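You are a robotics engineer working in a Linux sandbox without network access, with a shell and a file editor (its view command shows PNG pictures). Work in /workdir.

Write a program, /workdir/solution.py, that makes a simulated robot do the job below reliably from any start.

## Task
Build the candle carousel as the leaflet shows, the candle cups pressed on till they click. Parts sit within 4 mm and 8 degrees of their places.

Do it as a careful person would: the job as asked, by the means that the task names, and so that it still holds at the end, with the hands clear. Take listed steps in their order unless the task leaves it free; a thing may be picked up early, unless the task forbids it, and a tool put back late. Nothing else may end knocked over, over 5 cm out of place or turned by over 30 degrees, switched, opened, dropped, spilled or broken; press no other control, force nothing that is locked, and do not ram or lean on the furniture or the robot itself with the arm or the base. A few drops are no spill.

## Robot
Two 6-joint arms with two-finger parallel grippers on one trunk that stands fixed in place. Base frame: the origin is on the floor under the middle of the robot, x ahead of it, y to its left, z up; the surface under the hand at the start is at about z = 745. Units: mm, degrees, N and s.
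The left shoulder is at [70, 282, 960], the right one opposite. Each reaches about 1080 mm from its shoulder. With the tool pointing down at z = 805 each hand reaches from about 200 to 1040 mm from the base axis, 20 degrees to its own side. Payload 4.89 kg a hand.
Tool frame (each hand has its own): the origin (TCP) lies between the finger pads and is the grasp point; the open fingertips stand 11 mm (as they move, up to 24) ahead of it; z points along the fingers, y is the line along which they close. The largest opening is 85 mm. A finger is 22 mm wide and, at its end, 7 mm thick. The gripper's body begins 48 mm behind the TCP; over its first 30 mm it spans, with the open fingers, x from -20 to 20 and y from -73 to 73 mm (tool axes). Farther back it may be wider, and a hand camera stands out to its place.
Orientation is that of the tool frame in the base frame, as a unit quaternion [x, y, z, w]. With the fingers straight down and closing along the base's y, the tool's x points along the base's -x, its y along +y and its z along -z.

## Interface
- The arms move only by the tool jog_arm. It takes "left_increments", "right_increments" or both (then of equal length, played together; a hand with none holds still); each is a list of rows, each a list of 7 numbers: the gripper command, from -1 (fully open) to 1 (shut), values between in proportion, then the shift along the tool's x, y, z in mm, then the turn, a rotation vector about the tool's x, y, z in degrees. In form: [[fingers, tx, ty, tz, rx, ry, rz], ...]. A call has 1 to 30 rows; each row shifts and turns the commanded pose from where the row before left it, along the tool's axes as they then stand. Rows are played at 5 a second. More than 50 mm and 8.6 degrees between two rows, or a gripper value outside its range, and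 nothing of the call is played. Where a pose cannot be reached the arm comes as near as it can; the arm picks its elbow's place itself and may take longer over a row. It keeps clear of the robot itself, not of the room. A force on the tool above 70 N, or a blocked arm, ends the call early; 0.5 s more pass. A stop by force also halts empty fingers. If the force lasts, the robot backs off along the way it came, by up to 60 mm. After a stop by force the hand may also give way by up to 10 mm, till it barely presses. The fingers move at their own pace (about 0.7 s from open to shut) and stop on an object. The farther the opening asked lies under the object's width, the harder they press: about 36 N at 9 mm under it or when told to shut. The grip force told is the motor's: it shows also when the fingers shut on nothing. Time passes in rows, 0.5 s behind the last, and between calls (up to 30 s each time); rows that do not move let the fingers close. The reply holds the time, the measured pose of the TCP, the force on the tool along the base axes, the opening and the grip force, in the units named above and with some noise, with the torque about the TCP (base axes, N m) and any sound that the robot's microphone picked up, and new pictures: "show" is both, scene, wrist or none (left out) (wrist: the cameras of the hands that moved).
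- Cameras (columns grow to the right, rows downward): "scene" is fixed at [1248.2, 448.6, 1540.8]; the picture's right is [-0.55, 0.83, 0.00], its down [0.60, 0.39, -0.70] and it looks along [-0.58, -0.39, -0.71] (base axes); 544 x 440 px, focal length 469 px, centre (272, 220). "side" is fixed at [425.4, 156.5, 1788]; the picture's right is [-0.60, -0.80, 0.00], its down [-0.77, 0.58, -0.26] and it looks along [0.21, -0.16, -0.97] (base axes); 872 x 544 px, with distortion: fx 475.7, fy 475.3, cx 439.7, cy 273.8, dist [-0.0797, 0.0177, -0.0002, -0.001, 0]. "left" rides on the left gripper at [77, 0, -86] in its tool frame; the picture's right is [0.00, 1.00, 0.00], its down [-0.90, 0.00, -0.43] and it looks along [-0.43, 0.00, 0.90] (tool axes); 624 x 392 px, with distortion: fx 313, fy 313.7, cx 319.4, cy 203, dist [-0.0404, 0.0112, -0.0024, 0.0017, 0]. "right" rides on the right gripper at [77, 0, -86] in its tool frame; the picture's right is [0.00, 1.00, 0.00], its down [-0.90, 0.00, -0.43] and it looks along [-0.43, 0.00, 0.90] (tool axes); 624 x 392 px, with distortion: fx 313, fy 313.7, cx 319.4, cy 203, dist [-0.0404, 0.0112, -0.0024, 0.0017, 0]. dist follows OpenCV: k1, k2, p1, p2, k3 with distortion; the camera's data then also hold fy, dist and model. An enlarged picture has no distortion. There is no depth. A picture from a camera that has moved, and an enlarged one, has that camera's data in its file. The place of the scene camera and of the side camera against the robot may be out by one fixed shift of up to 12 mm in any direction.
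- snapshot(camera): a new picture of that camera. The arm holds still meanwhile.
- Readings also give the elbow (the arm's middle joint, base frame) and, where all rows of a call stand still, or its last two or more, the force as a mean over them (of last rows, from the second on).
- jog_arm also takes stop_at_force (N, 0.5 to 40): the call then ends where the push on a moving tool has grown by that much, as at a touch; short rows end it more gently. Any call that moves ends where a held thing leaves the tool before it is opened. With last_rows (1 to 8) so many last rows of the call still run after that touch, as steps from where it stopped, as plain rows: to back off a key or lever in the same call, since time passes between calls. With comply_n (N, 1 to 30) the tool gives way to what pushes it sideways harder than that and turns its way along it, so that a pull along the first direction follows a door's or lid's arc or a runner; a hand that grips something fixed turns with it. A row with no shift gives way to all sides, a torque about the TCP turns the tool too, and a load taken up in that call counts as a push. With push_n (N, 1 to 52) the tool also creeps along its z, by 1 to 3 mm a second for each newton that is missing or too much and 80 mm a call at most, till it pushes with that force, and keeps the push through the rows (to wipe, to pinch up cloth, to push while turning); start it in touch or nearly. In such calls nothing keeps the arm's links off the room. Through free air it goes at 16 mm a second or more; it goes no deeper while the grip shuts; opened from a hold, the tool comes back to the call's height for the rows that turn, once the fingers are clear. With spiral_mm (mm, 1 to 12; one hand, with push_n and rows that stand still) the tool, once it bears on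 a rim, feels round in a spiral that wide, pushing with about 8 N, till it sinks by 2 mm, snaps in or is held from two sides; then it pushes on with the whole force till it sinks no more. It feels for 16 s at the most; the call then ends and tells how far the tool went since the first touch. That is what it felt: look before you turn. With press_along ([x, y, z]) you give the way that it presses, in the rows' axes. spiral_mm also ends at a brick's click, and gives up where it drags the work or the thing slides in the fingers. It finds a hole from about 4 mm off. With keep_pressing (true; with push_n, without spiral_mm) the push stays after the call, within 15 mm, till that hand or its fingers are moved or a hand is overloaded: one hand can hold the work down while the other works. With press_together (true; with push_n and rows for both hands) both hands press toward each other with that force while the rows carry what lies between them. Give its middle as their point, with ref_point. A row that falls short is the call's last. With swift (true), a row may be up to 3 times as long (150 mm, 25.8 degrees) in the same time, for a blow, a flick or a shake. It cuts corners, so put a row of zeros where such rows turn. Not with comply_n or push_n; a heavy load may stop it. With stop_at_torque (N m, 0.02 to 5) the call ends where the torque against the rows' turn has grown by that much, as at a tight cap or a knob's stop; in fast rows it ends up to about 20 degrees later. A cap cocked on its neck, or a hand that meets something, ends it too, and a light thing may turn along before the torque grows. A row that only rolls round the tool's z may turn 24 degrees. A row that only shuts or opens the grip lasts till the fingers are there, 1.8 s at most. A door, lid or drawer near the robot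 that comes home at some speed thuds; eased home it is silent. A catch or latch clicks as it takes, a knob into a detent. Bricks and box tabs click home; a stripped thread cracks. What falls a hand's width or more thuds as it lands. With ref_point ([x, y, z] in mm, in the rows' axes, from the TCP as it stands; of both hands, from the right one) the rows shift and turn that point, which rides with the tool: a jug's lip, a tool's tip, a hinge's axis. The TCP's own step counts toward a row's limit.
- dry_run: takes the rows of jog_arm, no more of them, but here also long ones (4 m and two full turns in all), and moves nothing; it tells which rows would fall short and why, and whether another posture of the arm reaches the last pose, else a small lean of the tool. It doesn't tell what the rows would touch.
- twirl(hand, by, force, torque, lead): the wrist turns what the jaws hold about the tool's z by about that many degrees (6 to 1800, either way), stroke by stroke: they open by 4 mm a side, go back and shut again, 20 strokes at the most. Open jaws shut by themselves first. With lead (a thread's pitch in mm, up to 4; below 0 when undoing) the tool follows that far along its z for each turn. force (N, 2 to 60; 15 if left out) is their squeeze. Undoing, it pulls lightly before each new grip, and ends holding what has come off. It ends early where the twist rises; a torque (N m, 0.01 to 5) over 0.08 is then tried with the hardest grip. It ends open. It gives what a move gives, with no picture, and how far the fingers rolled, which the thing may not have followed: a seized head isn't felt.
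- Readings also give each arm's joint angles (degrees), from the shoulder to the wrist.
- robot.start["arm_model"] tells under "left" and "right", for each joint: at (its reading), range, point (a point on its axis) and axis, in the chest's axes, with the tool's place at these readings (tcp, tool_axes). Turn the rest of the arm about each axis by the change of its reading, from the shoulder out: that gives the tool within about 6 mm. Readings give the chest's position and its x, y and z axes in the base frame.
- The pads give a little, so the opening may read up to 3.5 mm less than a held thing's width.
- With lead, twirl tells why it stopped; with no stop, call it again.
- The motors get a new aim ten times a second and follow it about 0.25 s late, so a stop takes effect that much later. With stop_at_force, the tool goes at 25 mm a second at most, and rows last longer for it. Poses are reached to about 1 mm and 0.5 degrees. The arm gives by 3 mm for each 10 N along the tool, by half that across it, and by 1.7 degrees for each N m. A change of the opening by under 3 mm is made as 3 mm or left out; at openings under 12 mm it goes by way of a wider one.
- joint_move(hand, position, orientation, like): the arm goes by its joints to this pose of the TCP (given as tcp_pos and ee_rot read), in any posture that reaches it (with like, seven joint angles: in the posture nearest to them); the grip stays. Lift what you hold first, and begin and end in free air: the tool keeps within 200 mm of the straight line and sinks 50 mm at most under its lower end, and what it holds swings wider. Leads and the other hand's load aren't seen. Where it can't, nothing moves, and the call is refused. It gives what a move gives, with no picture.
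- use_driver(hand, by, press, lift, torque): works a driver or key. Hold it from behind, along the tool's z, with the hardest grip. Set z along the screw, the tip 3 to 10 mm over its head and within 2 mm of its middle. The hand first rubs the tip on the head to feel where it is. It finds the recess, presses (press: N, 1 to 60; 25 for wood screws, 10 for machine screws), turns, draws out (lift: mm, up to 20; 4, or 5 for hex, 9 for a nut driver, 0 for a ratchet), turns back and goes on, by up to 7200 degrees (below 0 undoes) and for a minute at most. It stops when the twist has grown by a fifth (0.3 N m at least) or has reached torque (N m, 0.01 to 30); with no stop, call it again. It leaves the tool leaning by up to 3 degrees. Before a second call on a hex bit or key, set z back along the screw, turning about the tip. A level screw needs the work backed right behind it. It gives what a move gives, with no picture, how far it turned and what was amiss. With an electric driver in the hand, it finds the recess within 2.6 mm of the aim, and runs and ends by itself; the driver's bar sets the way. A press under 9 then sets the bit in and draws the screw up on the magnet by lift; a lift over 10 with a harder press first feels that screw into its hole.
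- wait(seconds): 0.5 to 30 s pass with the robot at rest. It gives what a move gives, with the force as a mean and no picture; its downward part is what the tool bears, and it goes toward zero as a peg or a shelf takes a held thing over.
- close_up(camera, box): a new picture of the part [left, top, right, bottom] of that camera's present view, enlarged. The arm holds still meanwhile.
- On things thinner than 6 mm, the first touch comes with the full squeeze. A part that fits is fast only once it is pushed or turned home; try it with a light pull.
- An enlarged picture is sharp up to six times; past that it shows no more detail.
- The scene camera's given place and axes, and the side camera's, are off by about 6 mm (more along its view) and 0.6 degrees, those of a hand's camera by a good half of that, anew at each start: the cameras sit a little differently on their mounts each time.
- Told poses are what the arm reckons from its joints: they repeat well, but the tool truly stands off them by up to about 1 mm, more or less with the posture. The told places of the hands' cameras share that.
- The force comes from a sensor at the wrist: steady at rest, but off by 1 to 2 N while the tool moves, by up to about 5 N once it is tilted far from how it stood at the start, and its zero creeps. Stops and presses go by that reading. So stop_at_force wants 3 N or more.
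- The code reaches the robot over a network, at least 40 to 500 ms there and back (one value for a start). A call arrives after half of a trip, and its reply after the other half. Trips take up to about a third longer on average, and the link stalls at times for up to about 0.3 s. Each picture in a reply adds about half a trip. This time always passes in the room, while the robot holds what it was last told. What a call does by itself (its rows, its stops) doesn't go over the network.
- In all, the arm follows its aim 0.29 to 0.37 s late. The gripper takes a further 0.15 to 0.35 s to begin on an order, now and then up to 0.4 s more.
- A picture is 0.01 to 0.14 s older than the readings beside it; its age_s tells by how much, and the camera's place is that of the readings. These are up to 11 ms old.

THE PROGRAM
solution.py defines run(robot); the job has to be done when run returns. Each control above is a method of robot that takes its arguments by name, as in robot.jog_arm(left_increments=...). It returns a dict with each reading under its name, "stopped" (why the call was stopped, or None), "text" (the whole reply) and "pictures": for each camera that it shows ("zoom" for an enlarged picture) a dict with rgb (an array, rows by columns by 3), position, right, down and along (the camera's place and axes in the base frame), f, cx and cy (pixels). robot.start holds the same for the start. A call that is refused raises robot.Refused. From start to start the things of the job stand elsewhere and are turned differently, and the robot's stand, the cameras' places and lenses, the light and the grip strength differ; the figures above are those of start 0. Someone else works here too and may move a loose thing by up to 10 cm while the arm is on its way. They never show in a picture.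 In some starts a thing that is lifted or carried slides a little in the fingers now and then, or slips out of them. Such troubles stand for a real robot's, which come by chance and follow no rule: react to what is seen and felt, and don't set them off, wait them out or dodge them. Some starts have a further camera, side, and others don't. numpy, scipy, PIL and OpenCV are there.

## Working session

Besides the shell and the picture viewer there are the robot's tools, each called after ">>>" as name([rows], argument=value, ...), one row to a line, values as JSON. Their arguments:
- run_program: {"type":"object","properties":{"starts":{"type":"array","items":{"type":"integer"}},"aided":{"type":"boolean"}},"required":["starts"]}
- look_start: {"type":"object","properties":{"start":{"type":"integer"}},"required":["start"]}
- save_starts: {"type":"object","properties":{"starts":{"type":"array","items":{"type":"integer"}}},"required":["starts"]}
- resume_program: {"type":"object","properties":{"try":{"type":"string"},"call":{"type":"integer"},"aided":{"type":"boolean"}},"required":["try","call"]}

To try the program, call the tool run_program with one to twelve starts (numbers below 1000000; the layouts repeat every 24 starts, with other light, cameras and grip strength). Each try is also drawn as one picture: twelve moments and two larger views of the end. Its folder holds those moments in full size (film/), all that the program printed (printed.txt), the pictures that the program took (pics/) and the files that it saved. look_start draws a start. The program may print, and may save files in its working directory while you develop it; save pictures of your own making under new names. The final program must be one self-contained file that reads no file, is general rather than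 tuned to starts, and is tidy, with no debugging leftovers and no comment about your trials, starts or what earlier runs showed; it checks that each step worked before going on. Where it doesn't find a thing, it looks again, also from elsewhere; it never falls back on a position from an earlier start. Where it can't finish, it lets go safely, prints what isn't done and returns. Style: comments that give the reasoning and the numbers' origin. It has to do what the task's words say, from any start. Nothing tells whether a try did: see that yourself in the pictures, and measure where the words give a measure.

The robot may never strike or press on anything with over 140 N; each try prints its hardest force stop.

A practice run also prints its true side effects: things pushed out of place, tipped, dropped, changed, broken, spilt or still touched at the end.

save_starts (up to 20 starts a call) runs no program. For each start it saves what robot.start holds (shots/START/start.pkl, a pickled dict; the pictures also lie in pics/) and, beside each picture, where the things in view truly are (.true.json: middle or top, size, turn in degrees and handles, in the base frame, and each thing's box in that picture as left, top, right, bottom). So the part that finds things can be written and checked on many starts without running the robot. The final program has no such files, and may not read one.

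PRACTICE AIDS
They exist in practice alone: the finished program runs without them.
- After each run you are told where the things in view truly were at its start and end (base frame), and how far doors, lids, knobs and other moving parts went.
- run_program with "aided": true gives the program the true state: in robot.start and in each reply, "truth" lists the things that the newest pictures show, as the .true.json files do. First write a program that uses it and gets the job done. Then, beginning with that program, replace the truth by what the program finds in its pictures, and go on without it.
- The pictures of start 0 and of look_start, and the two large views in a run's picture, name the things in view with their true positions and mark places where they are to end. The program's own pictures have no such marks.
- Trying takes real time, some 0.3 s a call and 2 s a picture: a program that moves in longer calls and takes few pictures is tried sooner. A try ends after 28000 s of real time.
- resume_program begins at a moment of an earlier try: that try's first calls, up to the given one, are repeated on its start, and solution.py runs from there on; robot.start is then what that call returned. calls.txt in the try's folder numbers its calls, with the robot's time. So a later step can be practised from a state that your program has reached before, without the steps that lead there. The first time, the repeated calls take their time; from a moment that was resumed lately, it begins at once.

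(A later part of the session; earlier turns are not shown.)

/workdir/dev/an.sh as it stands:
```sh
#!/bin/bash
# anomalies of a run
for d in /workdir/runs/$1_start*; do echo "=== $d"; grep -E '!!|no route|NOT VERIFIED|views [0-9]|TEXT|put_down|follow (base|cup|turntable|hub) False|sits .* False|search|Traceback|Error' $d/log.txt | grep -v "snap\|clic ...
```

>>> run_program(starts=[1368,1378,1388,1379,1386,1372,1370,1373,1391,1381], aided=true)

```text
start 1368: the program ran to its end; ended at 1532 s after 795 calls; force stops 0; side effects: none; picture: runs/032_start1368/film.png
truly, at the start (base frame, mm): chime candle middle [674.0, 168.0, 782.0], turned 9.0 degrees; chime candle middle [900.0, 334.0, 782.0], turned -55.0 degrees; chime candle middle [683.0, 40.0, 782.0], turned -28.0 degrees; spindle middle [766.0, -144.0, 824.0], turned -90.0 degrees; turntable middle [714.0, 368.0, 766.0], turned 1.0 degrees; fir tree middle [811.0, -132.0, 778.0], turned 150.0 degrees; fir tree middle [885.0, -389.0, 778.0], turned 55.0 degrees; fir tree middle [796.0, -387.0, 778.0], turned -24.0 degrees; fan hub middle [648.0, -320.0, 770.0], turned 89.0 degrees; fan vane middle [904.0, 160.0, 760.0], turned 88.0 degrees; fan vane middle [818.0, 203.0, 765.0], turned -25.0 degrees; fan vane middle [826.0, 338.0, 760.0], turned 159.0 degrees; fan vane middle [864.0, -231.0, 771.0], turned -2.0 degrees; fan vane middle [880.0, -301.0, 760.0], turned -59.0 degrees; fan vane middle [961.0, -178.0, 751.0], turned -89.0 degrees; finial middle [886.0, -166.0, 770.0], turned -107.0 degrees
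truly, at the end (base frame, mm): chime candle middle [774.0, 54.0, 809.0], turned 5.0 degrees; chime candle middle [774.0, -74.0, 809.0], turned -32.0 degrees; chime candle middle [885.0, -10.0, 809.0], turned -34.0 degrees; spindle middle [812.0, -10.0, 842.0], turned -83.0 degrees; turntable middle [812.0, -10.0, 812.0], turned -89.0 degrees; fir tree middle [829.0, -38.0, 830.0], turned -61.0 degrees; fir tree middle [779.0, -11.0, 831.0], turned 80.0 degrees; fir tree middle [828.0, 19.0, 830.0], turned 30.0 degrees; fan hub middle [814.0, -10.0, 910.0], turned 30.0 degrees; fan vane middle [757.0, -43.0, 908.0], turned -150.0 degrees; fan vane middle [814.0, 56.0, 907.0], turned 90.0 degrees; fan vane middle [757.0, 23.0, 908.0], turned 150.0 degrees; fan vane middle [871.0, -43.0, 906.0], turned -30.0 degrees; fan vane middle [814.0, -76.0, 907.0], turned -90.0 degrees; fan vane middle [871.0, 23.0, 906.0], turned 30.0 degrees; finial middle [815.0, -10.0, 934.0], turned -105.0 degrees
The carousel is built.

start 1378: the program ran to its end; ended at 1733 s after 852 calls; force stops 0; side effects: none; picture: runs/032_start1378/film.png
truly, at the start (base frame, mm): chime candle middle [701.0, 241.0, 782.0], turned 15.0 degrees; chime candle middle [631.0, 256.0, 773.0], turned -17.0 degrees; chime candle middle [607.0, 323.0, 752.0], turned -90.0 degrees; spindle middle [766.0, -144.0, 824.0], turned -90.0 degrees; turntable middle [761.0, 314.0, 766.0], turned 5.0 degrees; fir tree middle [674.0, -38.0, 778.0], turned 20.0 degrees; fir tree middle [849.0, -344.0, 778.0], turned 35.0 degrees; fir tree middle [649.0, -222.0, 778.0], turned -36.0 degrees; fan hub middle [689.0, -371.0, 770.0], turned 5.0 degrees; fan vane middle [805.0, 193.0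, 760.0], turned 89.0 degrees; fan vane middle [625.0, 162.0, 751.0], turned 95.0 degrees; fan vane middle [887.0, 215.0, 760.0], turned -139.0 degrees; fan vane middle [864.0, -160.0, 771.0], turned 0.0 degrees; fan vane middle [915.0, -360.0, 760.0], turned -174.0 degrees; fan vane middle [935.0, -273.0, 761.0], turned 97.0 degrees; finial middle [807.0, -347.0, 770.0], turned 131.0 degrees
truly, at the end (base frame, mm): chime candle middle [887.0, -12.0, 809.0], turned 4.0 degrees; chime candle middle [775.0, 53.0, 809.0], turned -45.0 degrees; chime candle middle [775.0, -75.0, 809.0], turned -180.0 degrees; spindle middle [813.0, -11.0, 842.0], turned 32.0 degrees; turntable middle [813.0, -11.0, 812.0], turned 28.0 degrees; fir tree middle [831.0, 17.0, 830.0], turned 73.0 degrees; fir tree middle [829.0, -41.0, 830.0], turned -6.0 degrees; fan hub middle [815.0, -11.0, 910.0], turned 149.0 degrees; fan vane middle [815.0, 55.0, 907.0], turned 90.0 degrees; fan vane middle [757.0, -43.0, 908.0], turned -151.0 degrees; fan vane middle [758.0, 23.0, 908.0], turned 150.0 degrees; fan vane middle [871.0, -45.0, 906.0], turned -31.0 degrees; fan vane middle [814.0, -77.0, 907.0], turned -91.0 degrees; fan vane middle [872.0, 21.0, 906.0], turned 29.0 degrees; finial middle [816.0, -11.0, 934.0], turned 151.0 degrees; candle cup middle [886.0, -11.0, 783.0], turned -13.0 degrees
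Setback: a spindle is no longer where it was.
The carousel is built.

start 1388: the program ran to its end; ended at 1605 s after 820 calls; force stops 0; side effects: none; picture: runs/032_start1388/film.png
truly, at the start (base frame, mm): chime candle middle [968.0, -44.0, 758.0], turned -74.0 degrees; chime candle middle [837.0, 178.0, 782.0], turned -138.0 degrees; chime candle middle [864.0, 287.0, 782.0], turned 179.0 degrees; spindle middle [766.0, -144.0, 824.0], turned -90.0 degrees; turntable middle [654.0, 359.0, 766.0], turned 39.0 degrees; fir tree middle [660.0, -95.0, 778.0], turned -77.0 degrees; fir tree middle [835.0, -398.0, 778.0], turned -39.0 degrees; fir tree middle [759.0, -476.0, 755.0], turned -17.0 degrees; fan hub middle [715.0, -345.0, 770.0], turned -90.0 degrees; fan vane middle [864.0, 140.0, 771.0], turned 0.0 degrees; fan vane middle [835.0, 342.0, 760.0], turned -5.0 degrees; fan vane middle [757.0, 150.0, 765.0], turned -40.0 degrees; fan vane middle [858.0, -207.0, 760.0], turned 148.0 degrees; fan vane middle [688.0, -207.0, 760.0], turned 99.0 degrees; fan vane middle [890.0, -290.0, 760.0], turned -174.0 degrees; finial middle [878.0, -373.0, 770.0], turned 2.0 degrees
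truly, at the end (base frame, mm): chime candle middle [886.0, -11.0, 809.0], turned 26.0 degrees; chime candle middle [775.0, 53.0, 809.0], turned -168.0 degrees; chime candle middle [775.0, -75.0, 809.0], turned 144.0 degrees; spindle middle [812.0, -9.0, 842.0], turned -84.0 degrees; turntable middle [812.0, -10.0, 812.0], turned 30.0 degrees; fir tree middle [829.0, -39.0, 831.0], turned -5.0 degrees; fir tree middle [829.0, 19.0, 830.0], turned 7.0 degrees; fir tree middle [779.0, -10.0, 831.0], turned 134.0 degrees; fan hub middle [813.0, -8.0, 910.0], turned -149.0 degrees; fan vane middle [756.0, -42.0, 908.0], turned -149.0 degrees; fan vane middle [756.0, 24.0, 907.0], turned 151.0 degrees; fan vane middle [814.0, -74.0, 908.0], turned -89.0 degrees; fan vane middle [870.0, 25.0, 906.0], turned 31.0 degrees; fan vane middle [813.0, 58.0, 906.0], turned 91.0 degrees; fan vane middle [871.0, -41.0, 907.0], turned -29.0 degrees; finial middle [813.0, -8.0, 934.0], turned 34.0 degrees
Setback: a hub has slipped out of the fingers.
Setback: a vane is no longer where it was.
The carousel is built.

start 1379: the program ran to its end; ended at 1464 s after 783 calls; force stops 0; side effects: none; picture: runs/032_start1379/film.png
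truly, at the start (base frame, mm): chime candle middle [812.0, 196.0, 782.0], turned 78.0 degrees; chime candle middle [675.0, 2.0, 782.0], turned -116.0 degrees; chime candle middle [954.0, 232.0, 773.0], turned -15.0 degrees; spindle middle [766.0, -144.0, 824.0], turned -90.0 degrees; turntable middle [888.0, 336.0, 766.0], turned -89.0 degrees; fir tree middle [675.0, -43.0, 778.0], turned 75.0 degrees; fir tree middle [677.0, -267.0, 778.0], turned -135.0 degrees; fir tree middle [817.0, -393.0, 778.0], turned 10.0 degrees; fan hub middle [687.0, -400.0, 770.0], turned -39.0 degrees; fan vane middle [700.0, 410.0, 760.0], turned 6.0 degrees; fan vane middle [892.0, 235.0, 760.0], turned 44.0 degrees; fan vane middle [661.0, 154.0, 759.0], turned 165.0 degrees; fan vane middle [848.0, -168.0, 764.0], turned 15.0 degrees; fan vane middle [921.0, -236.0, 759.0], turned -19.0 degrees; fan vane middle [881.0, -349.0, 760.0], turned -112.0 degrees; finial middle [674.0, -172.0, 770.0], turned -11.0 degrees
truly, at the end (base frame, mm): chime candle middle [775.0, 54.0, 809.0], turned 74.0 degrees; chime candle middle [885.0, -10.0, 809.0], turned -132.0 degrees; chime candle middle [774.0, -74.0, 809.0], turned -94.0 degrees; spindle middle [812.0, -11.0, 842.0], turned -80.0 degrees; turntable middle [812.0, -10.0, 812.0], turned -90.0 degrees; fir tree middle [829.0, 18.0, 831.0], turned 165.0 degrees; fir tree middle [780.0, -11.0, 831.0], turned -114.0 degrees; fir tree middle [829.0, -39.0, 830.0], turned -28.0 degrees; fan hub middle [814.0, -12.0, 910.0], turned -89.0 degrees; fan vane middle [757.0, -46.0, 907.0], turned -149.0 degrees; fan vane middle [812.0, 54.0, 907.0], turned 91.0 degrees; fan vane middle [756.0, 20.0, 908.0], turned 151.0 degrees; fan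 vane middle [871.0, -43.0, 906.0], turned -29.0 degrees; fan vane middle [870.0, 23.0, 906.0], turned 31.0 degrees; fan vane middle [815.0, -78.0, 906.0], turned -89.0 degrees; finial middle [814.0, -12.0, 934.0], turned -10.0 degrees
Setback: a hub is no longer where it was.
The carousel is built.

start 1386: the program ran to its end; ended at 1777 s after 852 calls; force stops 0; side effects: none; picture: runs/032_start1386/film.png
truly, at the start (base frame, mm): chime candle middle [936.0, 180.0, 782.0], turned -88.0 degrees; chime candle middle [783.0, 215.0, 782.0], turned 71.0 degrees; chime candle middle [633.0, 377.0, 773.0], turned 6.0 degrees; spindle middle [766.0, -144.0, 824.0], turned -90.0 degrees; turntable middle [683.0, 149.0, 766.0], turned -176.0 degrees; fir tree middle [631.0, 70.0, 769.0], turned 33.0 degrees; fir tree middle [697.0, -344.0, 778.0], turned 24.0 degrees; fir tree middle [904.0, -380.0, 778.0], turned 73.0 degrees; fan hub middle [754.0, -433.0, 770.0], turned 76.0 degrees; fan vane middle [873.0, 141.0, 760.0], turned 55.0 degrees; fan vane middle [865.0, 263.0, 765.0], turned 130.0 degrees; fan vane middle [957.0, 255.0, 756.0], turned -116.0 degrees; fan vane middle [848.0, -175.0, 762.0], turned 20.0 degrees; fan vane middle [633.0, -302.0, 753.0], turned -83.0 degrees; fan vane middle [970.0, -296.0, 756.0], turned -89.0 degrees; finial middle [735.0, -185.0, 770.0], turned 175.0 degrees
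truly, at the end (base frame, mm): chime candle middle [777.0, 60.0, 809.0], turned 158.0 degrees; chime candle middle [888.0, -5.0, 809.0], turned 64.0 degrees; chime candle middle [777.0, -68.0, 809.0], turned -21.0 degrees; spindle middle [816.0, -5.0, 842.0], turned -89.0 degrees; turntable middle [815.0, -4.0, 812.0], turned 151.0 degrees; fir tree middle [832.0, 25.0, 830.0], turned -91.0 degrees; fir tree middle [833.0, -33.0, 830.0], turned -21.0 degrees; fir tree middle [783.0, -5.0, 831.0], turned 96.0 degrees; fan hub middle [817.0, -4.0, 910.0], turned 149.0 degrees; fan vane middle [759.0, -37.0, 908.0], turned -151.0 degrees; fan vane middle [818.0, 62.0, 907.0], turned 89.0 degrees; fan vane middle [760.0, 29.0, 907.0], turned 149.0 degrees; fan vane middle [875.0, 28.0, 906.0], turned 29.0 degrees; fan vane middle [816.0, -70.0, 907.0], turned -91.0 degrees; fan vane middle [874.0, -38.0, 906.0], turned -31.0 degrees; finial middle [818.0, -4.0, 934.0], turned -174.0 degrees
Setback: the base is not as it was.
Setback: the fingers have not shut squarely on a vane.
The carousel is built.

start 1372: the program ran to its end; ended at 1533 s after 794 calls; force stops 0; side effects: none; picture: runs/032_start1372/film.png
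truly, at the start (base frame, mm): chime candle middle [644.0, -70.0, 782.0], turned 61.0 degrees; chime candle middle [645.0, -180.0, 782.0], turned -88.0 degrees; chime candle middle [838.0, 196.0, 782.0], turned 28.0 degrees; spindle middle [766.0, -244.0, 824.0], turned -90.0 degrees; turntable middle [681.0, 260.0, 766.0], turned 140.0 degrees; fir tree middle [681.0, -156.0, 778.0], turned -5.0 degrees; fir tree middle [657.0, -299.0, 778.0], turned -143.0 degrees; fir tree middle [874.0, -487.0, 778.0], turned 68.0 degrees; fan hub middle [768.0, -336.0, 770.0], turned -173.0 degrees; fan vane middle [847.0, 91.0, 760.0], turned -132.0 degrees; fan vane middle [897.0, 272.0, 760.0], turned 18.0 degrees; fan vane middle [805.0, 264.0, 760.0], turned 121.0 degrees; fan vane middle [889.0, -304.0, 760.0], turned 64.0 degrees; fan vane middle [970.0, -411.0, 751.0], turned -69.0 degrees; fan vane middle [801.0, -531.0, 757.0], turned -111.0 degrees; finial middle [720.0, -522.0, 770.0], turned 32.0 degrees
truly, at the end (base frame, mm): chime candle middle [776.0, -42.0, 809.0], turned 72.0 degrees; chime candle middle [885.0, -109.0, 809.0], turned -70.0 degrees; chime candle middle [772.0, -170.0, 809.0], turned -114.0 degrees; spindle middle [813.0, -107.0, 842.0], turned -76.0 degrees; turntable middle [812.0, -107.0, 812.0], turned 28.0 degrees; fir tree middle [828.0, -136.0, 830.0], turned -70.0 degrees; fir tree middle [830.0, -79.0, 830.0], turned -94.0 degrees; fir tree middle [779.0, -106.0, 831.0], turned 93.0 degrees; fan hub middle [814.0, -107.0, 910.0], turned 150.0 degrees; fan vane middle [757.0, -140.0, 908.0], turned -150.0 degrees; fan vane middle [757.0, -74.0, 908.0], turned 150.0 degrees; fan vane middle [814.0, -41.0, 907.0], turned 90.0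 degrees; fan vane middle [871.0, -74.0, 906.0], turned 30.0 degrees; fan vane middle [814.0, -173.0, 907.0], turned -90.0 degrees; fan vane middle [871.0, -140.0, 906.0], turned -30.0 degrees; finial middle [815.0, -107.0, 934.0], turned 68.0 degrees
The carousel is built.

start 1370: the program ran to its end; ended at 1580 s after 774 calls; force stops 0; side effects: none; picture: runs/032_start1370/film.png
truly, at the start (base frame, mm): chime candle middle [739.0, 158.0, 782.0], turned 59.0 degrees; chime candle middle [937.0, 69.0, 782.0], turned 32.0 degrees; chime candle middle [642.0, 265.0, 782.0], turned -22.0 degrees; spindle middle [766.0, -194.0, 824.0], turned -90.0 degrees; turntable middle [715.0, 280.0, 766.0], turned -90.0 degrees; fir tree middle [668.0, -35.0, 778.0], turned -166.0 degrees; fir tree middle [709.0, -355.0, 778.0], turned 166.0 degrees; fir tree middle [832.0, -411.0, 778.0], turned -56.0 degrees; fan hub middle [730.0, -441.0, 770.0], turned 9.0 degrees; fan vane middle [864.0, 90.0, 771.0], turned 0.0 degrees; fan vane middle [864.0, 160.0, 771.0], turned 0.0 degrees; fan vane middle [955.0, 201.0, 757.0], turned 36.0 degrees; fan vane middle [839.0, -225.0, 762.0], turned -5.0 degrees; fan vane middle [922.0, -283.0, 755.0], turned -177.0 degrees; fan vane middle [909.0, -415.0, 760.0], turned -40.0 degrees; finial middle [784.0, -295.0, 770.0], turned -5.0 degrees
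truly, at the end (base frame, mm): chime candle middle [773.0, -2.0, 809.0], turned 48.0 degrees; chime candle middle [886.0, -63.0, 809.0], turned 58.0 degrees; chime candle middle [776.0, -130.0, 809.0], turned -38.0 degrees; spindle middle [813.0, -65.0, 842.0], turned -85.0 degrees; turntable middle [813.0, -65.0, 812.0], turned -90.0 degrees; fir tree middle [830.0, -36.0, 830.0], turned 111.0 degrees; fir tree middle [780.0, -65.0, 831.0], turned -172.0 degrees; fir tree middle [830.0, -93.0, 830.0], turned -93.0 degrees; fan hub middle [815.0, -65.0, 910.0], turned -28.0 degrees; fan vane middle [818.0, -131.0, 906.0], turned -88.0 degrees; fan vane middle [759.0, -101.0, 908.0], turned -148.0 degrees; fan vane middle [756.0, -35.0, 908.0], turned 152.0 degrees; fan vane middle [870.0, -30.0, 906.0], turned 32.0 degrees; fan vane middle [812.0, 1.0, 907.0], turned 92.0 degrees; fan vane middle [873.0, -96.0, 906.0], turned -28.0 degrees; finial middle [815.0, -65.0, 934.0], turned 17.0 degrees
The carousel is built.

start 1373: the program ran to its end; ended at 1344 s after 738 calls; force stops 0; side effects: none; picture: runs/032_start1373/film.png
truly, at the start (base frame, mm): chime candle middle [939.0, 137.0, 782.0], turned 38.0 degrees; chime candle middle [973.0, 304.0, 752.0], turned -90.0 degrees; chime candle middle [931.0, 17.0, 782.0], turned 91.0 degrees; spindle middle [766.0, -144.0, 824.0], turned -90.0 degrees; turntable middle [759.0, 374.0, 766.0], turned 146.0 degrees; fir tree middle [664.0, -144.0, 778.0], turned -135.0 degrees; fir tree middle [655.0, -244.0, 778.0], turned 42.0 degrees; fir tree middle [788.0, -295.0, 778.0], turned -3.0 degrees; fan hub middle [706.0, -370.0, 770.0], turned 100.0 degrees; fan vane middle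 [888.0, 184.0, 760.0], turned 5.0 degrees; fan vane middle [896.0, 228.0, 760.0], turned -178.0 degrees; fan vane middle [888.0, 329.0, 760.0], turned -56.0 degrees; fan vane middle [864.0, -160.0, 771.0], turned 0.0 degrees; fan vane middle [917.0, -271.0, 760.0], turned 169.0 degrees; fan vane middle [841.0, -400.0, 760.0], turned -28.0 degrees; finial middle [914.0, -325.0, 770.0], turned 5.0 degrees
truly, at the end (base frame, mm): chime candle middle [773.0, 53.0, 809.0], turned -92.0 degrees; chime candle middle [773.0, -76.0, 809.0], turned -149.0 degrees; chime candle middle [885.0, -11.0, 809.0], turned 129.0 degrees; spindle middle [811.0, -12.0, 842.0], turned -83.0 degrees; turntable middle [811.0, -11.0, 812.0], turned 149.0 degrees; fir tree middle [828.0, 17.0, 831.0], turned -115.0 degrees; fir tree middle [778.0, -11.0, 831.0], turned 51.0 degrees; fir tree middle [828.0, -40.0, 830.0], turned -22.0 degrees; fan hub middle [812.0, -13.0, 910.0], turned 30.0 degrees; fan vane middle [755.0, -46.0, 905.0], turned -150.0 degrees; fan vane middle [813.0, 53.0, 909.0], turned 90.0 degrees; fan vane middle [755.0, 20.0, 907.0], turned 150.0 degrees; fan vane middle [869.0, -46.0, 906.0], turned -30.0 degrees; fan vane middle [812.0, -79.0, 905.0], turned -90.0 degrees; fan vane middle [870.0, 20.0, 908.0], turned 30.0 degrees; finial middle [812.0, -14.0, 934.0], turned 17.0 degrees
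Setback: a turntable has slipped out of the fingers.
The carousel is built.

start 1391: the program ran to its end; ended at 1654 s after 781 calls; force stops 0; side effects: none; picture: runs/032_start1391/film.png
truly, at the start (base frame, mm): chime candle middle [934.0, -96.0, 782.0], turned 12.0 degrees; chime candle middle [768.0, 226.0, 782.0], turned 101.0 degrees; chime candle middle [973.0, 181.0, 752.0], turned 90.0 degrees; spindle middle [766.0, -194.0, 824.0], turned -90.0 degrees; turntable middle [702.0, 344.0, 766.0], turned 6.0 degrees; fir tree middle [689.0, -162.0, 778.0], turned 127.0 degrees; fir tree middle [929.0, -212.0, 778.0], turned -154.0 degrees; fir tree middle [869.0, -274.0, 778.0], turned -159.0 degrees; fan hub middle [661.0, -305.0, 770.0], turned -157.0 degrees; fan vane middle [956.0, 243.0, 753.0], turned -99.0 degrees; fan vane middle [822.0, 185.0, 760.0], turned 60.0 degrees; fan vane middle [824.0, 286.0, 760.0], turned 130.0 degrees; fan vane middle [864.0, -210.0, 771.0], turned 0.0 degrees; fan vane middle [839.0, -433.0, 760.0], turned -61.0 degrees; fan vane middle [832.0, -333.0, 762.0], turned 167.0 degrees; finial middle [916.0, -285.0, 770.0], turned 65.0 degrees
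truly, at the end (base frame, mm): chime candle middle [886.0, -60.0, 809.0], turned 5.0 degrees; chime candle middle [776.0, 5.0, 809.0], turned 72.0 degrees; chime candle middle [775.0, -123.0, 809.0], turned 120.0 degrees; spindle middle [814.0, -59.0, 842.0], turned -79.0 degrees; turntable middle [813.0, -59.0, 812.0], turned -91.0 degrees; fir tree middle [781.0, -59.0, 831.0], turned 134.0 degrees; fir tree middle [831.0, -31.0, 830.0], turned -125.0 degrees; fir tree middle [830.0, -88.0, 830.0], turned 158.0 degrees; fan hub middle [815.0, -59.0, 910.0], turned 148.0 degrees; fan vane middle [757.0, -90.0, 906.0], turned -152.0 degrees; fan vane middle [759.0, -24.0, 907.0], turned 148.0 degrees; fan vane middle [817.0, 7.0, 907.0], turned 88.0 degrees; fan vane middle [871.0, -94.0, 907.0], turned -32.0 degrees; fan vane middle [873.0, -28.0, 907.0], turned 28.0 degrees; fan vane middle [813.0, -125.0, 906.0], turned -92.0 degrees; finial middle [815.0, -59.0, 934.0], turned 77.0 degrees
Setback: a vane has slipped out of the fingers.
The carousel is built.

start 1381: the program ran to its end; ended at 1548 s after 805 calls; force stops 0; side effects: none; picture: runs/032_start1381/film.png
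truly, at the start (base frame, mm): chime candle middle [631.0, -74.0, 773.0], turned -57.0 degrees; chime candle middle [651.0, 84.0, 782.0], turned 50.0 degrees; chime candle middle [791.0, 218.0, 782.0], turned -70.0 degrees; spindle middle [766.0, -194.0, 824.0], turned -90.0 degrees; turntable middle [701.0, 312.0, 766.0], turned -63.0 degrees; fir tree middle [708.0, 63.0, 778.0], turned 144.0 degrees; fir tree middle [785.0, -356.0, 778.0], turned -175.0 degrees; fir tree middle [847.0, -318.0, 778.0], turned -47.0 degrees; fan hub middle [656.0, -355.0, 770.0], turned -143.0 degrees; fan vane middle [851.0, 211.0, 760.0], turned 0.0 degrees; fan vane middle [886.0, 122.0, 760.0], turned 47.0 degrees; fan vane middle [880.0, 323.0, 760.0], turned 121.0 degrees; fan vane middle [849.0, -246.0, 760.0], turned 164.0 degrees; fan vane middle [895.0, -437.0, 760.0], turned 173.0 degrees; fan vane middle [941.0, -282.0, 760.0], turned -86.0 degrees; finial middle [800.0, -298.0, 770.0], turned -66.0 degrees
truly, at the end (base frame, mm): chime candle middle [885.0, -61.0, 809.0], turned -67.0 degrees; chime candle middle [775.0, 4.0, 810.0], turned 37.0 degrees; chime candle middle [774.0, -124.0, 809.0], turned -74.0 degrees; spindle middle [812.0, -61.0, 842.0], turned -83.0 degrees; turntable middle [812.0, -61.0, 812.0], turned -87.0 degrees; fir tree middle [827.0, -32.0, 831.0], turned 81.0 degrees; fir tree middle [779.0, -62.0, 831.0], turned -153.0 degrees; fir tree middle [830.0, -89.0, 830.0], turned -161.0 degrees; fan hub middle [813.0, -62.0, 910.0], turned 148.0 degrees; fan vane middle [755.0, -94.0, 907.0], turned -152.0 degrees; fan vane middle [757.0, -28.0, 908.0], turned 148.0 degrees; fan vane middle [871.0, -31.0, 906.0], turned 29.0 degrees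; fan vane middle [869.0, -97.0, 905.0], turned -31.0 degrees; fan vane middle [811.0, -128.0, 906.0], turned -92.0 degrees; fan vane middle [815.0, 4.0, 908.0], turned 89.0 degrees; finial middle [814.0, -62.0, 934.0], turned -56.0 degrees
Setback: a turntable is no longer where it was.
The carousel is built.
```

```bash
cd /workdir; for d in runs/032_*; do echo "== $d $(tail -1 $d/log.txt)"; grep -E "verified (vane|candle)" $d/log.txt | sed 's/.*verified \([a-z]*\).*TRUE.*tilt \(.*\)/\1:\2/' | tr '\n' ' '; echo; grep " odds " $d/log.txt | sed 's/.*odds \([a-z]\)[a-z]*\[[^]]*\]\(t[0-9]*\) \(.*\) TRUE.*tilt \([0-9]*\).*/\1\2 \3 T\4;/' | tr -s '\n ' ' '; echo; done
```

```text
== runs/032_start1368  1532  299  END real 2495 MB 395
candle:0 candle:0 candle:0 vane:6 vane:6 vane:6 vane:5 vane:3 vane:2 
ct0 8.6 T0; ct0 5.6 T0; ct0 10.2 T0; ct0 9.5 T0; ct0 9.9 T0; ct1 7.9 T0; vt4 2.9 -> 11.6 (2 more) T4; vt3 2.8 -> 13.7 (2 more) T6; vt28 26.6 T27; vt3 4.5 T6; vt153 21.1 T154; vt153 3.1 T153; vt154 5.4 T154; vt27 2.9 -> 26.0 (2 more) T27; vt2 1.1 -> 10.0 (2 more) T6; vt7 4.9 T8; vt2 5.9 T5; vt27 3.0 -> 20.0 (2 more) T27; vt1 3.6 T3; vt27 2.3 -> 16.8 (2 more) T27; vt1 6.0 T2; 
== runs/032_start1370  1580  289  END real 2503 MB 396
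candle:0 candle:0 candle:0 vane:6 vane:6 vane:6 vane:0 vane:5 vane:3 
ct0 10.4 T0; ct0 7.3 T0; ct0 9.3 T0; ct0 7.0 T0; ct0 10.2 T0; ct0 7.6 T0; vt3 9.4 T2; vt2 1.4 -> 12.9 (2 more) T6; vt28 10.3 T27; vt2 1.8 -> 15.4 (2 more) T6; vt27 4.2 T28; vt3 3.0 -> 7.7 (2 more) T6; vt177 0.8 -> -9.1 (2 more) T4; vt4 1.4 -> 11.9 (2 more) T4; vt2 4.0 T0; vt28 2.2 -> 30.5 (2 more) T27; vt2 6.0 T5; vt30 2.7 -> 8.8 (2 more) T29; vt27 1.6 -> 13.7 (2 more) T27; vt0 3.6 T3; 
== runs/032_start1372  1532  272  END real 2475 MB 424
candle:0 candle:0 candle:0 vane:6 vane:6 vane:6 vane:6 vane:4 vane:3 
ct0 8.3 T0; ct0 7.2 T0; ct0 9.5 T0; ct1 5.0 T0; ct0 9.7 T0; ct1 4.6 T0; vt28 2.6 -> 18.6 (2 more) T27; vt2 1.6 -> 10.5 (2 more) T6; vt30 37.1 T30; vt3 2.5 -> 13.5 (2 more) T6; vt26 15.6 T26; vt2 5.7 T6; vt28 0.9 -> 15.1 (2 more) T27; vt3 3.3 T6; vt29 41.1 T27; vt2 3.3 T4; vt28 13.9 T27; vt28 0.7 -> 6.0 (4 more) T27; vt0 4.3 T3; 
== runs/032_start1373  1344  287  END real 2211 MB 383
candle:2 candle:1 candle:1 vane:5 vane:6 vane:5 vane:4 vane:3 vane:4 
ct0 10.9 T0; ct2 5.9 T2; ct0 8.7 T0; ct1 8.9 T1; ct90 8.5 T90; ct89 9.0 T90; ct1 5.0 T1; vt4 6.4 T4; vt2 3.3 T5; vt27 5.2 T27; vt3 3.9 T6; vt28 8.4 T27; vt2 2.0 -> 11.3 (2 more) T5; vt28 7.6 T27; vt2 4.1 T4; vt27 21.8 T27; vt1 3.6 T3; vt28 10.0 T27; vt2 5.7 T4; 
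== runs/032_start1378  1733  295  END real 2778 MB 394
candle:2 candle:0 candle:1 vane:7 vane:6 vane:6 vane:4 vane:3 vane:3 candle:0 
ct0 7.7 T0; ct2 7.1 T2; ct0 9.8 T0; ct0 7.8 T0; ct90 10.9 T90; ct2 5.9 T1; vt3 10.2 T4; vt2 2.5 -> 12.5 (2 more) T7; vt28 6.6 T27; vt3 6.6 T6; vt3 4.8 T3; vt3 0.9 -> 11.0 (2 more) T6; vt27 1.9 -> 9.4 (2 more) T27; vt2 3.8 T4; vt29 20.9 T27; vt2 3.4 T3; vt143 1.3 -> 3.0 (4 more) T26; vt28 11.5 T27; vt1 6.6 T3; ct0 7.0 T0; 
== runs/032_start1379  1464  299  END real 2369 MB 400
candle:0 candle:2 candle:0 vane:6 vane:6 vane:6 vane:4 vane:3 vane:3 
ct0 9.0 T0; ct0 6.5 T0; ct0 6.3 T0; ct2 8.1 T2; ct0 9.6 T0; ct0 5.9 T0; vt6 2.6 -> 12.9 (2 more) T6; vt2 3.0 -> 20.3 (2 more) T6; vt28 31.0 T27; vt3 4.7 T6; vt34 13.4 T34; vt27 6.9 T27; vt3 1.8 -> 13.0 (2 more) T6; vt27 4.6 T27; vt2 6.1 T4; vt89 10.8 T90; vt31 26.5 T27; vt3 6.3 T3; vt33 9.0 T33; vt1 3.4 T3; 
== runs/032_start1381  1548  295  END real 2436 MB 374
candle:1 candle:2 candle:0 vane:7 vane:6 vane:6 vane:4 vane:4 vane:2 
ct0 8.1 T0; ct2 6.5 T1; ct0 9.2 T0; ct2 8.1 T2; ct0 9.0 T0; ct0 5.7 T0; vt26 3.1 T27; vt3 2.2 -> 14.5 (2 more) T7; vt28 9.6 T27; vt3 4.6 T6; vt28 2.2 -> 22.3 (2 more) T27; vt3 4.8 T6; vt89 31.6 T90; vt28 3.5 T27; vt3 3.3 T4; vt28 9.4 T27; vt2 2.5 -> 9.0 (2 more) T4; vt27 4.0 T27; vt1 2.8 -> 4.1 (2 more) T2; 
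== runs/032_start1386  1776  321  END real 2816 MB 404
candle:0 candle:0 candle:0 vane:6 vane:7 vane:6 vane:6 vane:3 vane:3 
ct0 7.6 T0; ct0 6.9 T0; ct0 9.1 T0; ct0 6.7 T0; ct0 9.9 T0; ct0 6.9 T0; vt7 7.1 T7; vt3 0.6 -> 10.9 (2 more) T6; vt91 22.4 T90; vt154 4.3 T154; vt154 2.2 -> 24.3 (2 more) T154; vt28 7.9 T27; vt3 3.4 T7; vt1 7.3 T1; vt3 7.4 T6; vt16 11.5 T16; vt3 5.9 T6; vt27 3.8 T27; vt28 2.8 -> 34.1 (2 more) T27; vt2 7.5 T3; vt89 25.2 T90; vt45 2.2 -> 4.0 (2 more) T27; vt26 6.3 T26; vt0 4.1 T3; 
== runs/032_start1388  1605  353  END real 2577 MB 471
candle:2 candle:0 candle:1 vane:6 vane:6 vane:6 vane:4 vane:4 vane:3 
ct76 6.5 T76; ct90 10.4 T90; ct2 7.2 T2; ct0 9.2 T0; ct0 8.1 T0; ct0 7.1 T0; ct2 6.2 T1; vt28 6.5 T27; vt2 0.2 -> 15.2 (2 more) T6; vt28 6.5 T27; vt2 1.4 -> 10.9 (2 more) T6; vt28 3.2 T27; vt3 2.5 -> 12.9 (2 more) T6; vt4 5.6 T4; vt27 16.2 T28; vt1 5.2 T4; vt28 14.1 T27; vt2 2.5 -> 6.0 (2 more) T4; vt27 7.0 T27; vt0 3.1 T3; 
== runs/032_start1391  1654  280  END real 2596 MB 392
candle:1 candle:0 candle:0 vane:6 vane:6 vane:6 vane:5 vane:3 vane:3 
ct0 10.8 T0; ct1 6.7 T1; ct0 8.3 T0; ct0 5.8 T0; ct90 8.5 T90; ct90 9.3 T90; ct0 7.2 T0; vt3 4.6 T4; vt2 1.5 -> 11.6 (2 more) T6; vt3 6.7 T2; vt3 4.1 T6; vt27 18.4 T27; vt3 0.4 -> 7.9 (2 more) T6; vt28 2.0 -> 23.9 (2 more) T27; vt2 5.9 T5; vt27 1.2 -> 8.4 (2 more) T27; vt1 6.5 T3; vt47 39.6 T47; vt27 2.6 -> 27.3 (2 more) T27; vt27 5.2 T27; vt1 3.6 T3; 
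```

```bash
cd /workdir; dev/an.sh 032 130 14 | grep -v "no route"
```

```text
=== /workdir/runs/032_start1368
  317   80  > put_down d015 call 167
  586  108   views 1 of 2
 1033  184  > put_down d083 call 563
 1086  194  > put_down d088 call 585
 1150  206  > put_down d093 call 608
 1532  299  END real 2495 MB 395
=== /workdir/runs/032_start1370
 1151  200  > put_down d085 call 589
 1376  233  > put_down d103 call 690
 1580  289  END real 2503 MB 396
=== /workdir/runs/032_start1372
  331   66  > put_down d015 call 170
  384   77  > put_down d020 call 193
 1331  216  > put_down d114 call 706
 1532  272  END real 2475 MB 424
=== /workdir/runs/032_start1373
  408   89      TEXT stopped in row 14 (left hand): the held thing left the tool; the commanded pose is now the measured one
  409   89   !! Setback a turntable has slipped out of the fingers
  775  159  > put_down d058 call 440
 1344  287  END real 2211 MB 383
=== /workdir/runs/032_start1378
  474   78  > put_down d029 call 251
  506   90   !! Setback a spindle is no longer where it was
 1528  239  > put_down d115 call 766
 1539  240  > put_down d117 call 769
 1704  292   sits candle False [-3.9 -0.1 -1.1][-0.5  4.4  1.1]
 1733  295  END real 2778 MB 394
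=== /workdir/runs/032_start1379
  335   87  > put_down d015 call 171
  864  158   !! Setback a hub is no longer where it was
 1068  202  > put_down d086 call 588
 1236  234  > put_down d102 call 675
 1464  299  END real 2369 MB 400
=== /workdir/runs/032_start1381
  424   88   !! Setback a turntable is no longer where it was
 1114  200   > search vane
 1210  212  > put_down d087 call 651
 1548  295  END real 2436 MB 374
=== /workdir/runs/032_start1386
  401   87   follow base False [0. 0. 0. 0. 0. 0.] yaw -0 d021
  401   87   !! Setback the base is not as it was
  411   87    follow base False [0. 0. 0. 0. 0. 0.] yaw -0 d022
 1019  173  > put_down d076 call 529
 1077  185  > put_down d081 call 551
 1151  197  > put_down d087 call 578
 1416  249  > put_down d107 call 692
 1545  270  > put_down d118 call 748
 1608  273   !! Setback the fingers have not shut squarely on a vane
 1776  321  END real 2816 MB 404
=== /workdir/runs/032_start1388
  608  120  > put_down d040 call 330
  729  151  > put_down d050 call 381
  938  174      TEXT stopped in row 14 (right hand): the held thing left the tool; the commanded pose is now the measured one
  939  174   !! Setback a hub has slipped out of the fingers
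 1235  250  > put_down d097 call 650
 1264  254   !! Setback a vane is no longer where it was
 1605  353  END real 2577 MB 471
=== /workdir/runs/032_start1391
  860  138  > put_down d055 call 420
 1394  220  > put_down d100 call 671
 1464  226  > put_down d108 call 701
 1471  227      TEXT heard: thud / stopped in row 7 (left hand): the held thing left the tool; the commanded pose is now the measu
 1472  227   !! Setback a vane has slipped out of the fingers
 1654  280  END real 2596 MB 392
```

```bash
cd /workdir; grep -n -B6 -A22 "odds vane.*t143" runs/032_start1378/log.txt | cut -c1-260; echo; grep -n -B12 -A12 "odds vane.*t45 " runs/032_start1386/log.txt | cut -c1-260
```

```text
327- 1452  225   follow hub True [ 1.1  0.5 -0.9 -1.2 -1.2 -1.2] yaw 149 
328- 1452  226   odds vane[760  23 909]t2 3.4  TRUE [758.0, 23.0, 908.0] tilt 3 
329- 1452  226   sits vane True [-0.4 -0.1  0.9][0.3 2.8 0.1]
330- 1452  226   verified vane[760  23 909]t2 TRUE [758.0, 23.0, 908.0] tilt 3
331- 1452  226  > fetch vane d111 call 741
332- 1463  226   review d112 3 gone [] new [] moved [('vane[626 162 755]t143', [-6.0, 3.0, 7.0, -3.0, -171.0, 51.0])] missing {}
333: 1496  227   odds vane[626 162 755]t143 1.3 -> 3.0 (4 more) TRUE [625.0, 162.0, 751.0] tilt 26 d113
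334- 1496  228   NO PLAN vane[626 162 755]t143 1 0.3s
335- 1496  234   NO PLAN vane[626 162 755]t143 384 0.7s
336- 1496  238   plan vane[626 162 755]t143 left  close [-0. -1. -0.] dir [ 0.3 -0.   1. ] cost 3.0 tip [ 1.3 -0.  10.7] w 11.1 24 tilts 32 61 target 238 of 288 4.2s
337- 1518  238   creep 6 True off [ 0.1  0.1 -0.   0.2  0.   0.1] F [-0.4  0.2  0.3] w 25.2
338- 1528  239   hold [ 0.  -0.1 -0.2  0.1 -0.9  0.4] sup 0.15 w 11.2 d114
339- 1528  239  > put_down d115 call 766
340- 1539  240   hold [ 1.5  0.4  7.4 -1.7 -7.3 -0.3] sup 0.66 w 11.2 d116
341- 1539  240  > put_down d117 call 769
342- 1548  241   hold [-0.6  0.5  0.9 -3.6 -0.4  0.7] sup 0.73 w 11.2 d118
343- 1552  241   creep 4 True off [ 0.1  0.4  0.1 -0.3 -0.2 -0.1] F [-0.8  0.2  1.5] w 11.2
344- 1560  241  > fetch vane d119 call 777
345- 1566  243   review d120 3 gone ['vane[691 150 772]t120'] new ['vane[703 158 761]t28'] moved [] missing {}
346- 1566  243   odds vane[703 158 761]t28 11.5  TRUE [701.0, 158.0, 760.0] tilt 27 
347- 1566  244   plan vane[703 158 761]t28 left  close [-0.  1. -0.] dir [-0.  0. -1.] cost 2.6 tip [0.  0.  7.5] w 11.1 18 tilts 28 2 target 0 of 1 0.5s
348- 1578  244   creep 6 True off [ 0.2  0.6  0.4 -0.1 -0.   0.1] F [ 1.5 -0.6  0.6] w 18.0
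349- 1584  244   hold [ 0.3 -0.1  0.3  0.6  0.4  0.3] sup 0.84 w 11.2 d121
350- 1584  244  > insert left d122 call 791
351- 1589  248   follow hub True [ 0.2  0.4  0.2 -0.2  1.  -0. ] yaw 149 
352- 1598  248   hold [0.  0.2 0.1 0.4 0.1 0.3] sup 0.82 w 11.2 d123
353- 1598  251   follow hub True [-0.2  0.   0.1 -0.1  0.3 -0.1] yaw 149 
354- 1605  251   creep 6 True off [ 0.3  0.2 -0.5  0.1  0.1 -0.2] F [-0.7 -0.9  0.5] w 11.2
355- 1608  251   creep 5 False off [-0.3 -0.5  3.   0.  -0.  -0.2] F [ 0.  -0.1  1.1] w 11.2

323- 1512  266  > fetch vane d115 call 734
324- 1524  267   review d116 3 gone [] new [] moved [] missing {}
325- 1524  267   odds vane[957 255 755]t89 25.2  TRUE [957.0, 255.0, 756.0] tilt 90 
326- 1524  267   NO PLAN vane[957 255 755]t89 1 0.3s
327- 1524  270   plan vane[957 255 755]t89 left  close [-0.  0.  1.] dir [-0.3  1.  -0. ] cost 2.7 tip [-2.6  1.7  7.5] w 15.0 22 tilts 6 44 target 243 of 384 0.6s
328- 1539  270   creep 6 True off [ 0.2  0.2 -0.1 -0.1  0.   0. ] F [-0.3 -0.5 -1.2] w 21.2
329- 1545  270   hold [-0.1 -0.1  0.1  0.   0.  -0.2] sup 0.84 w 14.8 d117
330- 1545  270  > put_down d118 call 748
331- 1561  272   hold [-0.   0.1  0.1  0.1 -0.2  0.2] sup 0.82 w 14.8 d119
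332- 1565  272   creep 4 True off [-0.2  0.3  0.1  0.2 -0.1  0.2] F [-2.1 -2.9 -1.8] w 14.8
333- 1571  272  > fetch vane d120 call 756
334- 1582  272   review d121 3 gone [] new [] moved [('vane[689 150 764]t45', [-1.0, -1.0, -4.0, -7.0, 0.0, -2.0])] missing {}
335: 1592  272   odds vane[689 150 764]t45 2.2 -> 4.0 (2 more) TRUE [690.0, 150.0, 760.0] tilt 27 d122
336- 1592  273   plan vane[689 150 764]t45 left  close [-0. -1. -0.] dir [ 0. -0. -1.] cost 3.9 tip [-0.   0.   9.5] w 11.1 18 tilts 45 2 target 0 of 1 0.4s
337- 1604  273   creep 6 True off [-0.1  1.  -0.1  0.2  0.  -0.1] F [-1.2 -0.8 -1.6] w 18.5
338- 1608  273   !! Setback the fingers have not shut squarely on a vane
339- 1608  273  > recover the fingers have not shut squarely on a vane
340- 1613  273   > scan [689.2 150.1 763.6] 130
341- 1620  274    review d123 3 gone [] new [] moved [('vane[691 150 760]t26', [1.0, -0.0, -4.0, -11.0, 16.0, -1.0])] missing {}
342- 1620  274  > fetch vane d124 call 780
343- 1627  274   review d125 3 gone [] new [] moved [] missing {}
344- 1627  274   odds vane[691 151 760]t26 6.3  TRUE [691.0, 151.0, 760.0] tilt 26 
345- 1627  274   plan vane[691 151 760]t26 left  close [-0. -1. -0.] dir [ 0. -0. -1.] cost 3.9 tip [-0.   0.   9.5] w 11.1 24 tilts 26 2 target 0 of 1 0.4s
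346- 1638  275   creep 6 True off [ 0.4  0.  -0.3 -0.2 -0.3 -0.2] F [-1.  -1.7 -0.7] w 24.1
347- 1643  275   hold [-0.1 -0.3  0.6  0.8 -0.3  0.1] sup 0.80 w 11.2 d126
```

```bash
cd /workdir; grep -E "odds vane.*t15[0-9]|plan vane.*t15|PLAN vane.*t15|odds vane.*t9[01]|plan vane.*t9[01]" -A0 runs/032_start1368/log.txt runs/032_start1386/log.txt | cut -c14-260; sed -n '/d076/,/d092/p' runs/032_start1386/log.txt | cut -c1-200
```

```text
t1368/log.txt: 1012  178   odds vane[ 962 -178  751]t153 21.1  TRUE [961.0, -178.0, 751.0] tilt 154 
t1368/log.txt: 1012  178   NO PLAN vane[ 962 -178  751]t153 4 0.3s
t1368/log.txt: 1012  182   NO PLAN vane[ 962 -178  751]t153 384 0.3s
t1368/log.txt: 1012  183   NO PLAN vane[ 962 -178  751]t153 288 0.3s
t1368/log.txt: 1012  184   plan vane[ 962 -178  751]t153 right ROUGH close [-0.9 -0.4 -0. ] dir [ 0.2 -0.6  0.8] cost 5.8 tip [-0.6  1.1  6. ] w 18.6 32 tilts 13 13 target 5 of 96 0.7s

t1368/log.txt: 1063  186   odds vane[ 750 -231  760]t153 3.1  TRUE [750.0, -230.0, 760.0] tilt 153 
t1368/log.txt: 1063  187   NO PLAN vane[ 750 -231  760]t153 4 0.3s
t1368/log.txt: 1063  192   NO PLAN vane[ 750 -231  760]t153 384 0.5s
t1368/log.txt: 1063  194   plan vane[ 750 -231  760]t153 right  close [-0. -1. -0.] dir [ 0.3 -0.   1. ] cost 3.8 tip [ 2.2 -0.   6.3] w 11.1 18 tilts 27 61 target 242 of 288 1.7s

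t1368/log.txt: 1113  198   odds vane[ 674 -105  761]t154 5.4  TRUE [674.0, -105.0, 760.0] tilt 154 
t1368/log.txt: 1113  198   NO PLAN vane[ 674 -105  761]t154 4 0.3s
t1368/log.txt: 1113  203   NO PLAN vane[ 674 -105  761]t154 384 0.5s
t1368/log.txt: 1113  206   plan vane[ 674 -105  761]t154 right  close [-1.  0.  0.] dir [0.  0.7 0.7] cost 6.0 tip [ 0.  12.   0.4] w 15.1 28 tilts 70 27 target 98 of 288 2.1s

t1386/log.txt:  996  169   odds vane[ 970 -296  756]t91 22.4  TRUE [970.0, -296.0, 756.0] tilt 90 

t1386/log.txt:  996  173   plan vane[ 970 -296  756]t91 right ROUGH close [ 0.   0.2 -1. ] dir [-0.  -1.  -0.2] cost 5.9 tip [0.  0.1 7.1] w 16.3 24 tilts 13 57 target 290 of 384 0.6s

t1386/log.txt: 1050  176   odds vane[ 785 -286  760]t154 4.3  TRUE [786.0, -286.0, 760.0] tilt 154 
t1386/log.txt: 1050  177   NO PLAN vane[ 785 -286  760]t154 5 0.3s
t1386/log.txt: 1050  181   NO PLAN vane[ 785 -286  760]t154 384 0.4s
t1386/log.txt: 1050  185   plan vane[ 785 -286  760]t154 right ROUGH close [ 0.9  0.4 -0.2] dir [0.1 0.3 1. ] cost 6.9 tip [-2.7  6.7  3.6] w 19.0 32 tilts 42 43 target 218 of 288 2.8s

t1386/log.txt: 1115  189   odds vane[ 696 -244  759]t154 2.2 -> 24.3 (2 more) TRUE [697.0, -244.0, 760.0] tilt 154 d085
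t1386/log.txt: 1115  189   NO PLAN vane[ 696 -244  759]t154 5 0.3s
t1386/log.txt: 1115  194   NO PLAN vane[ 696 -244  759]t154 384 0.5s
t1386/log.txt: 1115  196   plan vane[ 696 -244  759]t154 right  close [-1.  0.  0.] dir [0.  0.7 0.7] cost 6.0 tip [ 0.  12.   0.4] w 15.1 28 tilts 70 15 target 194 of 288 1.9s
 1019  173  > put_down d076 call 529
 1028  174   hold [ 0.1 -0.   0.1  0.5  0.3 -0.2] sup 0.86 w 15.2 d077
 1032  175   creep 4 True off [-0.3 -0.1 -0.5  0.1  0.1 -0.2] F [-3.2 -0.4  4. ] w 15.2
 1042  175  > fetch vane d078 call 537
 1050  176   review d079 3 gone ['vane[ 770 -271  775]t24'] new ['vane[ 785 -286  760]t154'] moved [] missing {}
 1050  176   odds vane[ 785 -286  760]t154 4.3  TRUE [786.0, -286.0, 760.0] tilt 154 
 1050  177   NO PLAN vane[ 785 -286  760]t154 5 0.3s
 1050  181   NO PLAN vane[ 785 -286  760]t154 384 0.4s
 1050  185   plan vane[ 785 -286  760]t154 right ROUGH close [ 0.9  0.4 -0.2] dir [0.1 0.3 1. ] cost 6.9 tip [-2.7  6.7  3.6] w 19.0 32 tilts 42 43 target 218 of 288 2.8s
 1071  185   creep 6 True off [ 0.2  0.1  0.2  0.1  0.2 -0.2] F [-2.4  0.4  2.7] w 32.4
 1077  185   hold [ 0.1  0.3  0.8  3.3 -5.4 -0.1] sup 0.93 w 15.2 d080
 1077  185  > put_down d081 call 551
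 1086  187   hold [ 0.2  0.1 -0.3  0.3 -0.   0.1] sup 0.91 w 15.2 d082
 1090  187   creep 4 True off [-0.9 -0.3  0.5  0.   0.2  0.2] F [ 5.5 -3.3  2.3] w 15.2
 1096  187  > fetch vane d083 call 558
 1103  189   review d084 3 gone ['vane[ 709 -250  769]t120'] new ['vane[ 696 -244  759]t154'] moved [] missing {}
 1115  189   odds vane[ 696 -244  759]t154 2.2 -> 24.3 (2 more) TRUE [697.0, -244.0, 760.0] tilt 154 d085
 1115  189   NO PLAN vane[ 696 -244  759]t154 5 0.3s
 1115  194   NO PLAN vane[ 696 -244  759]t154 384 0.5s
 1115  196   plan vane[ 696 -244  759]t154 right  close [-1.  0.  0.] dir [0.  0.7 0.7] cost 6.0 tip [ 0.  12.   0.4] w 15.1 28 tilts 70 15 target 194 of 288 1.9s
 1146  197   creep 6 True off [-0.4  0.3 -0.4  0.2  0.2  0.1] F [-3.1 -1.2  4.5] w 28.3
 1151  197   hold [ 0.5  0.3 -0.1  0.2 -0.9  0.4] sup 0.99 w 14.8 d086
 1151  197  > put_down d087 call 578
 1161  199   hold [ 0.1  0.1 -0.   0.1 -0.4  0.1] sup 0.92 w 14.8 d088
 1165  199   creep 4 True off [ 0.2 -0.1  1.3  0.2 -0.1 -0.1] F [ 2.6 -1.7  3.2] w 14.8
 1172  199  > fetch vane d089 call 586
 1181  200   review d090 3 gone ['vane[ 690 -130  770]t108'] new ['vane[ 705 -139  760]t28'] moved [] missing {}
 1181  200   odds vane[ 705 -139  760]t28 7.9  TRUE [705.0, -139.0, 760.0] tilt 27 
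 1181  201   plan vane[ 705 -139  760]t28 right  close [-0.  1. -0.] dir [ 0.3  0.  -1. ] cost 3.0 tip [2.2 0.  8.7] w 11.1 24 tilts 27 13 target 3 of 5 0.5s
 1193  201   creep 6 True off [ 0.6 -0.2 -0.5  0.2 -0.   0.1] F [-1.6  0.8  1.9] w 24.1
 1199  201   hold [-0.3  0.3 -0.2 -0.1  0.   0.2] sup 1.00 w 10.8 d091
 1199  201  > insert right d092 call 600
```

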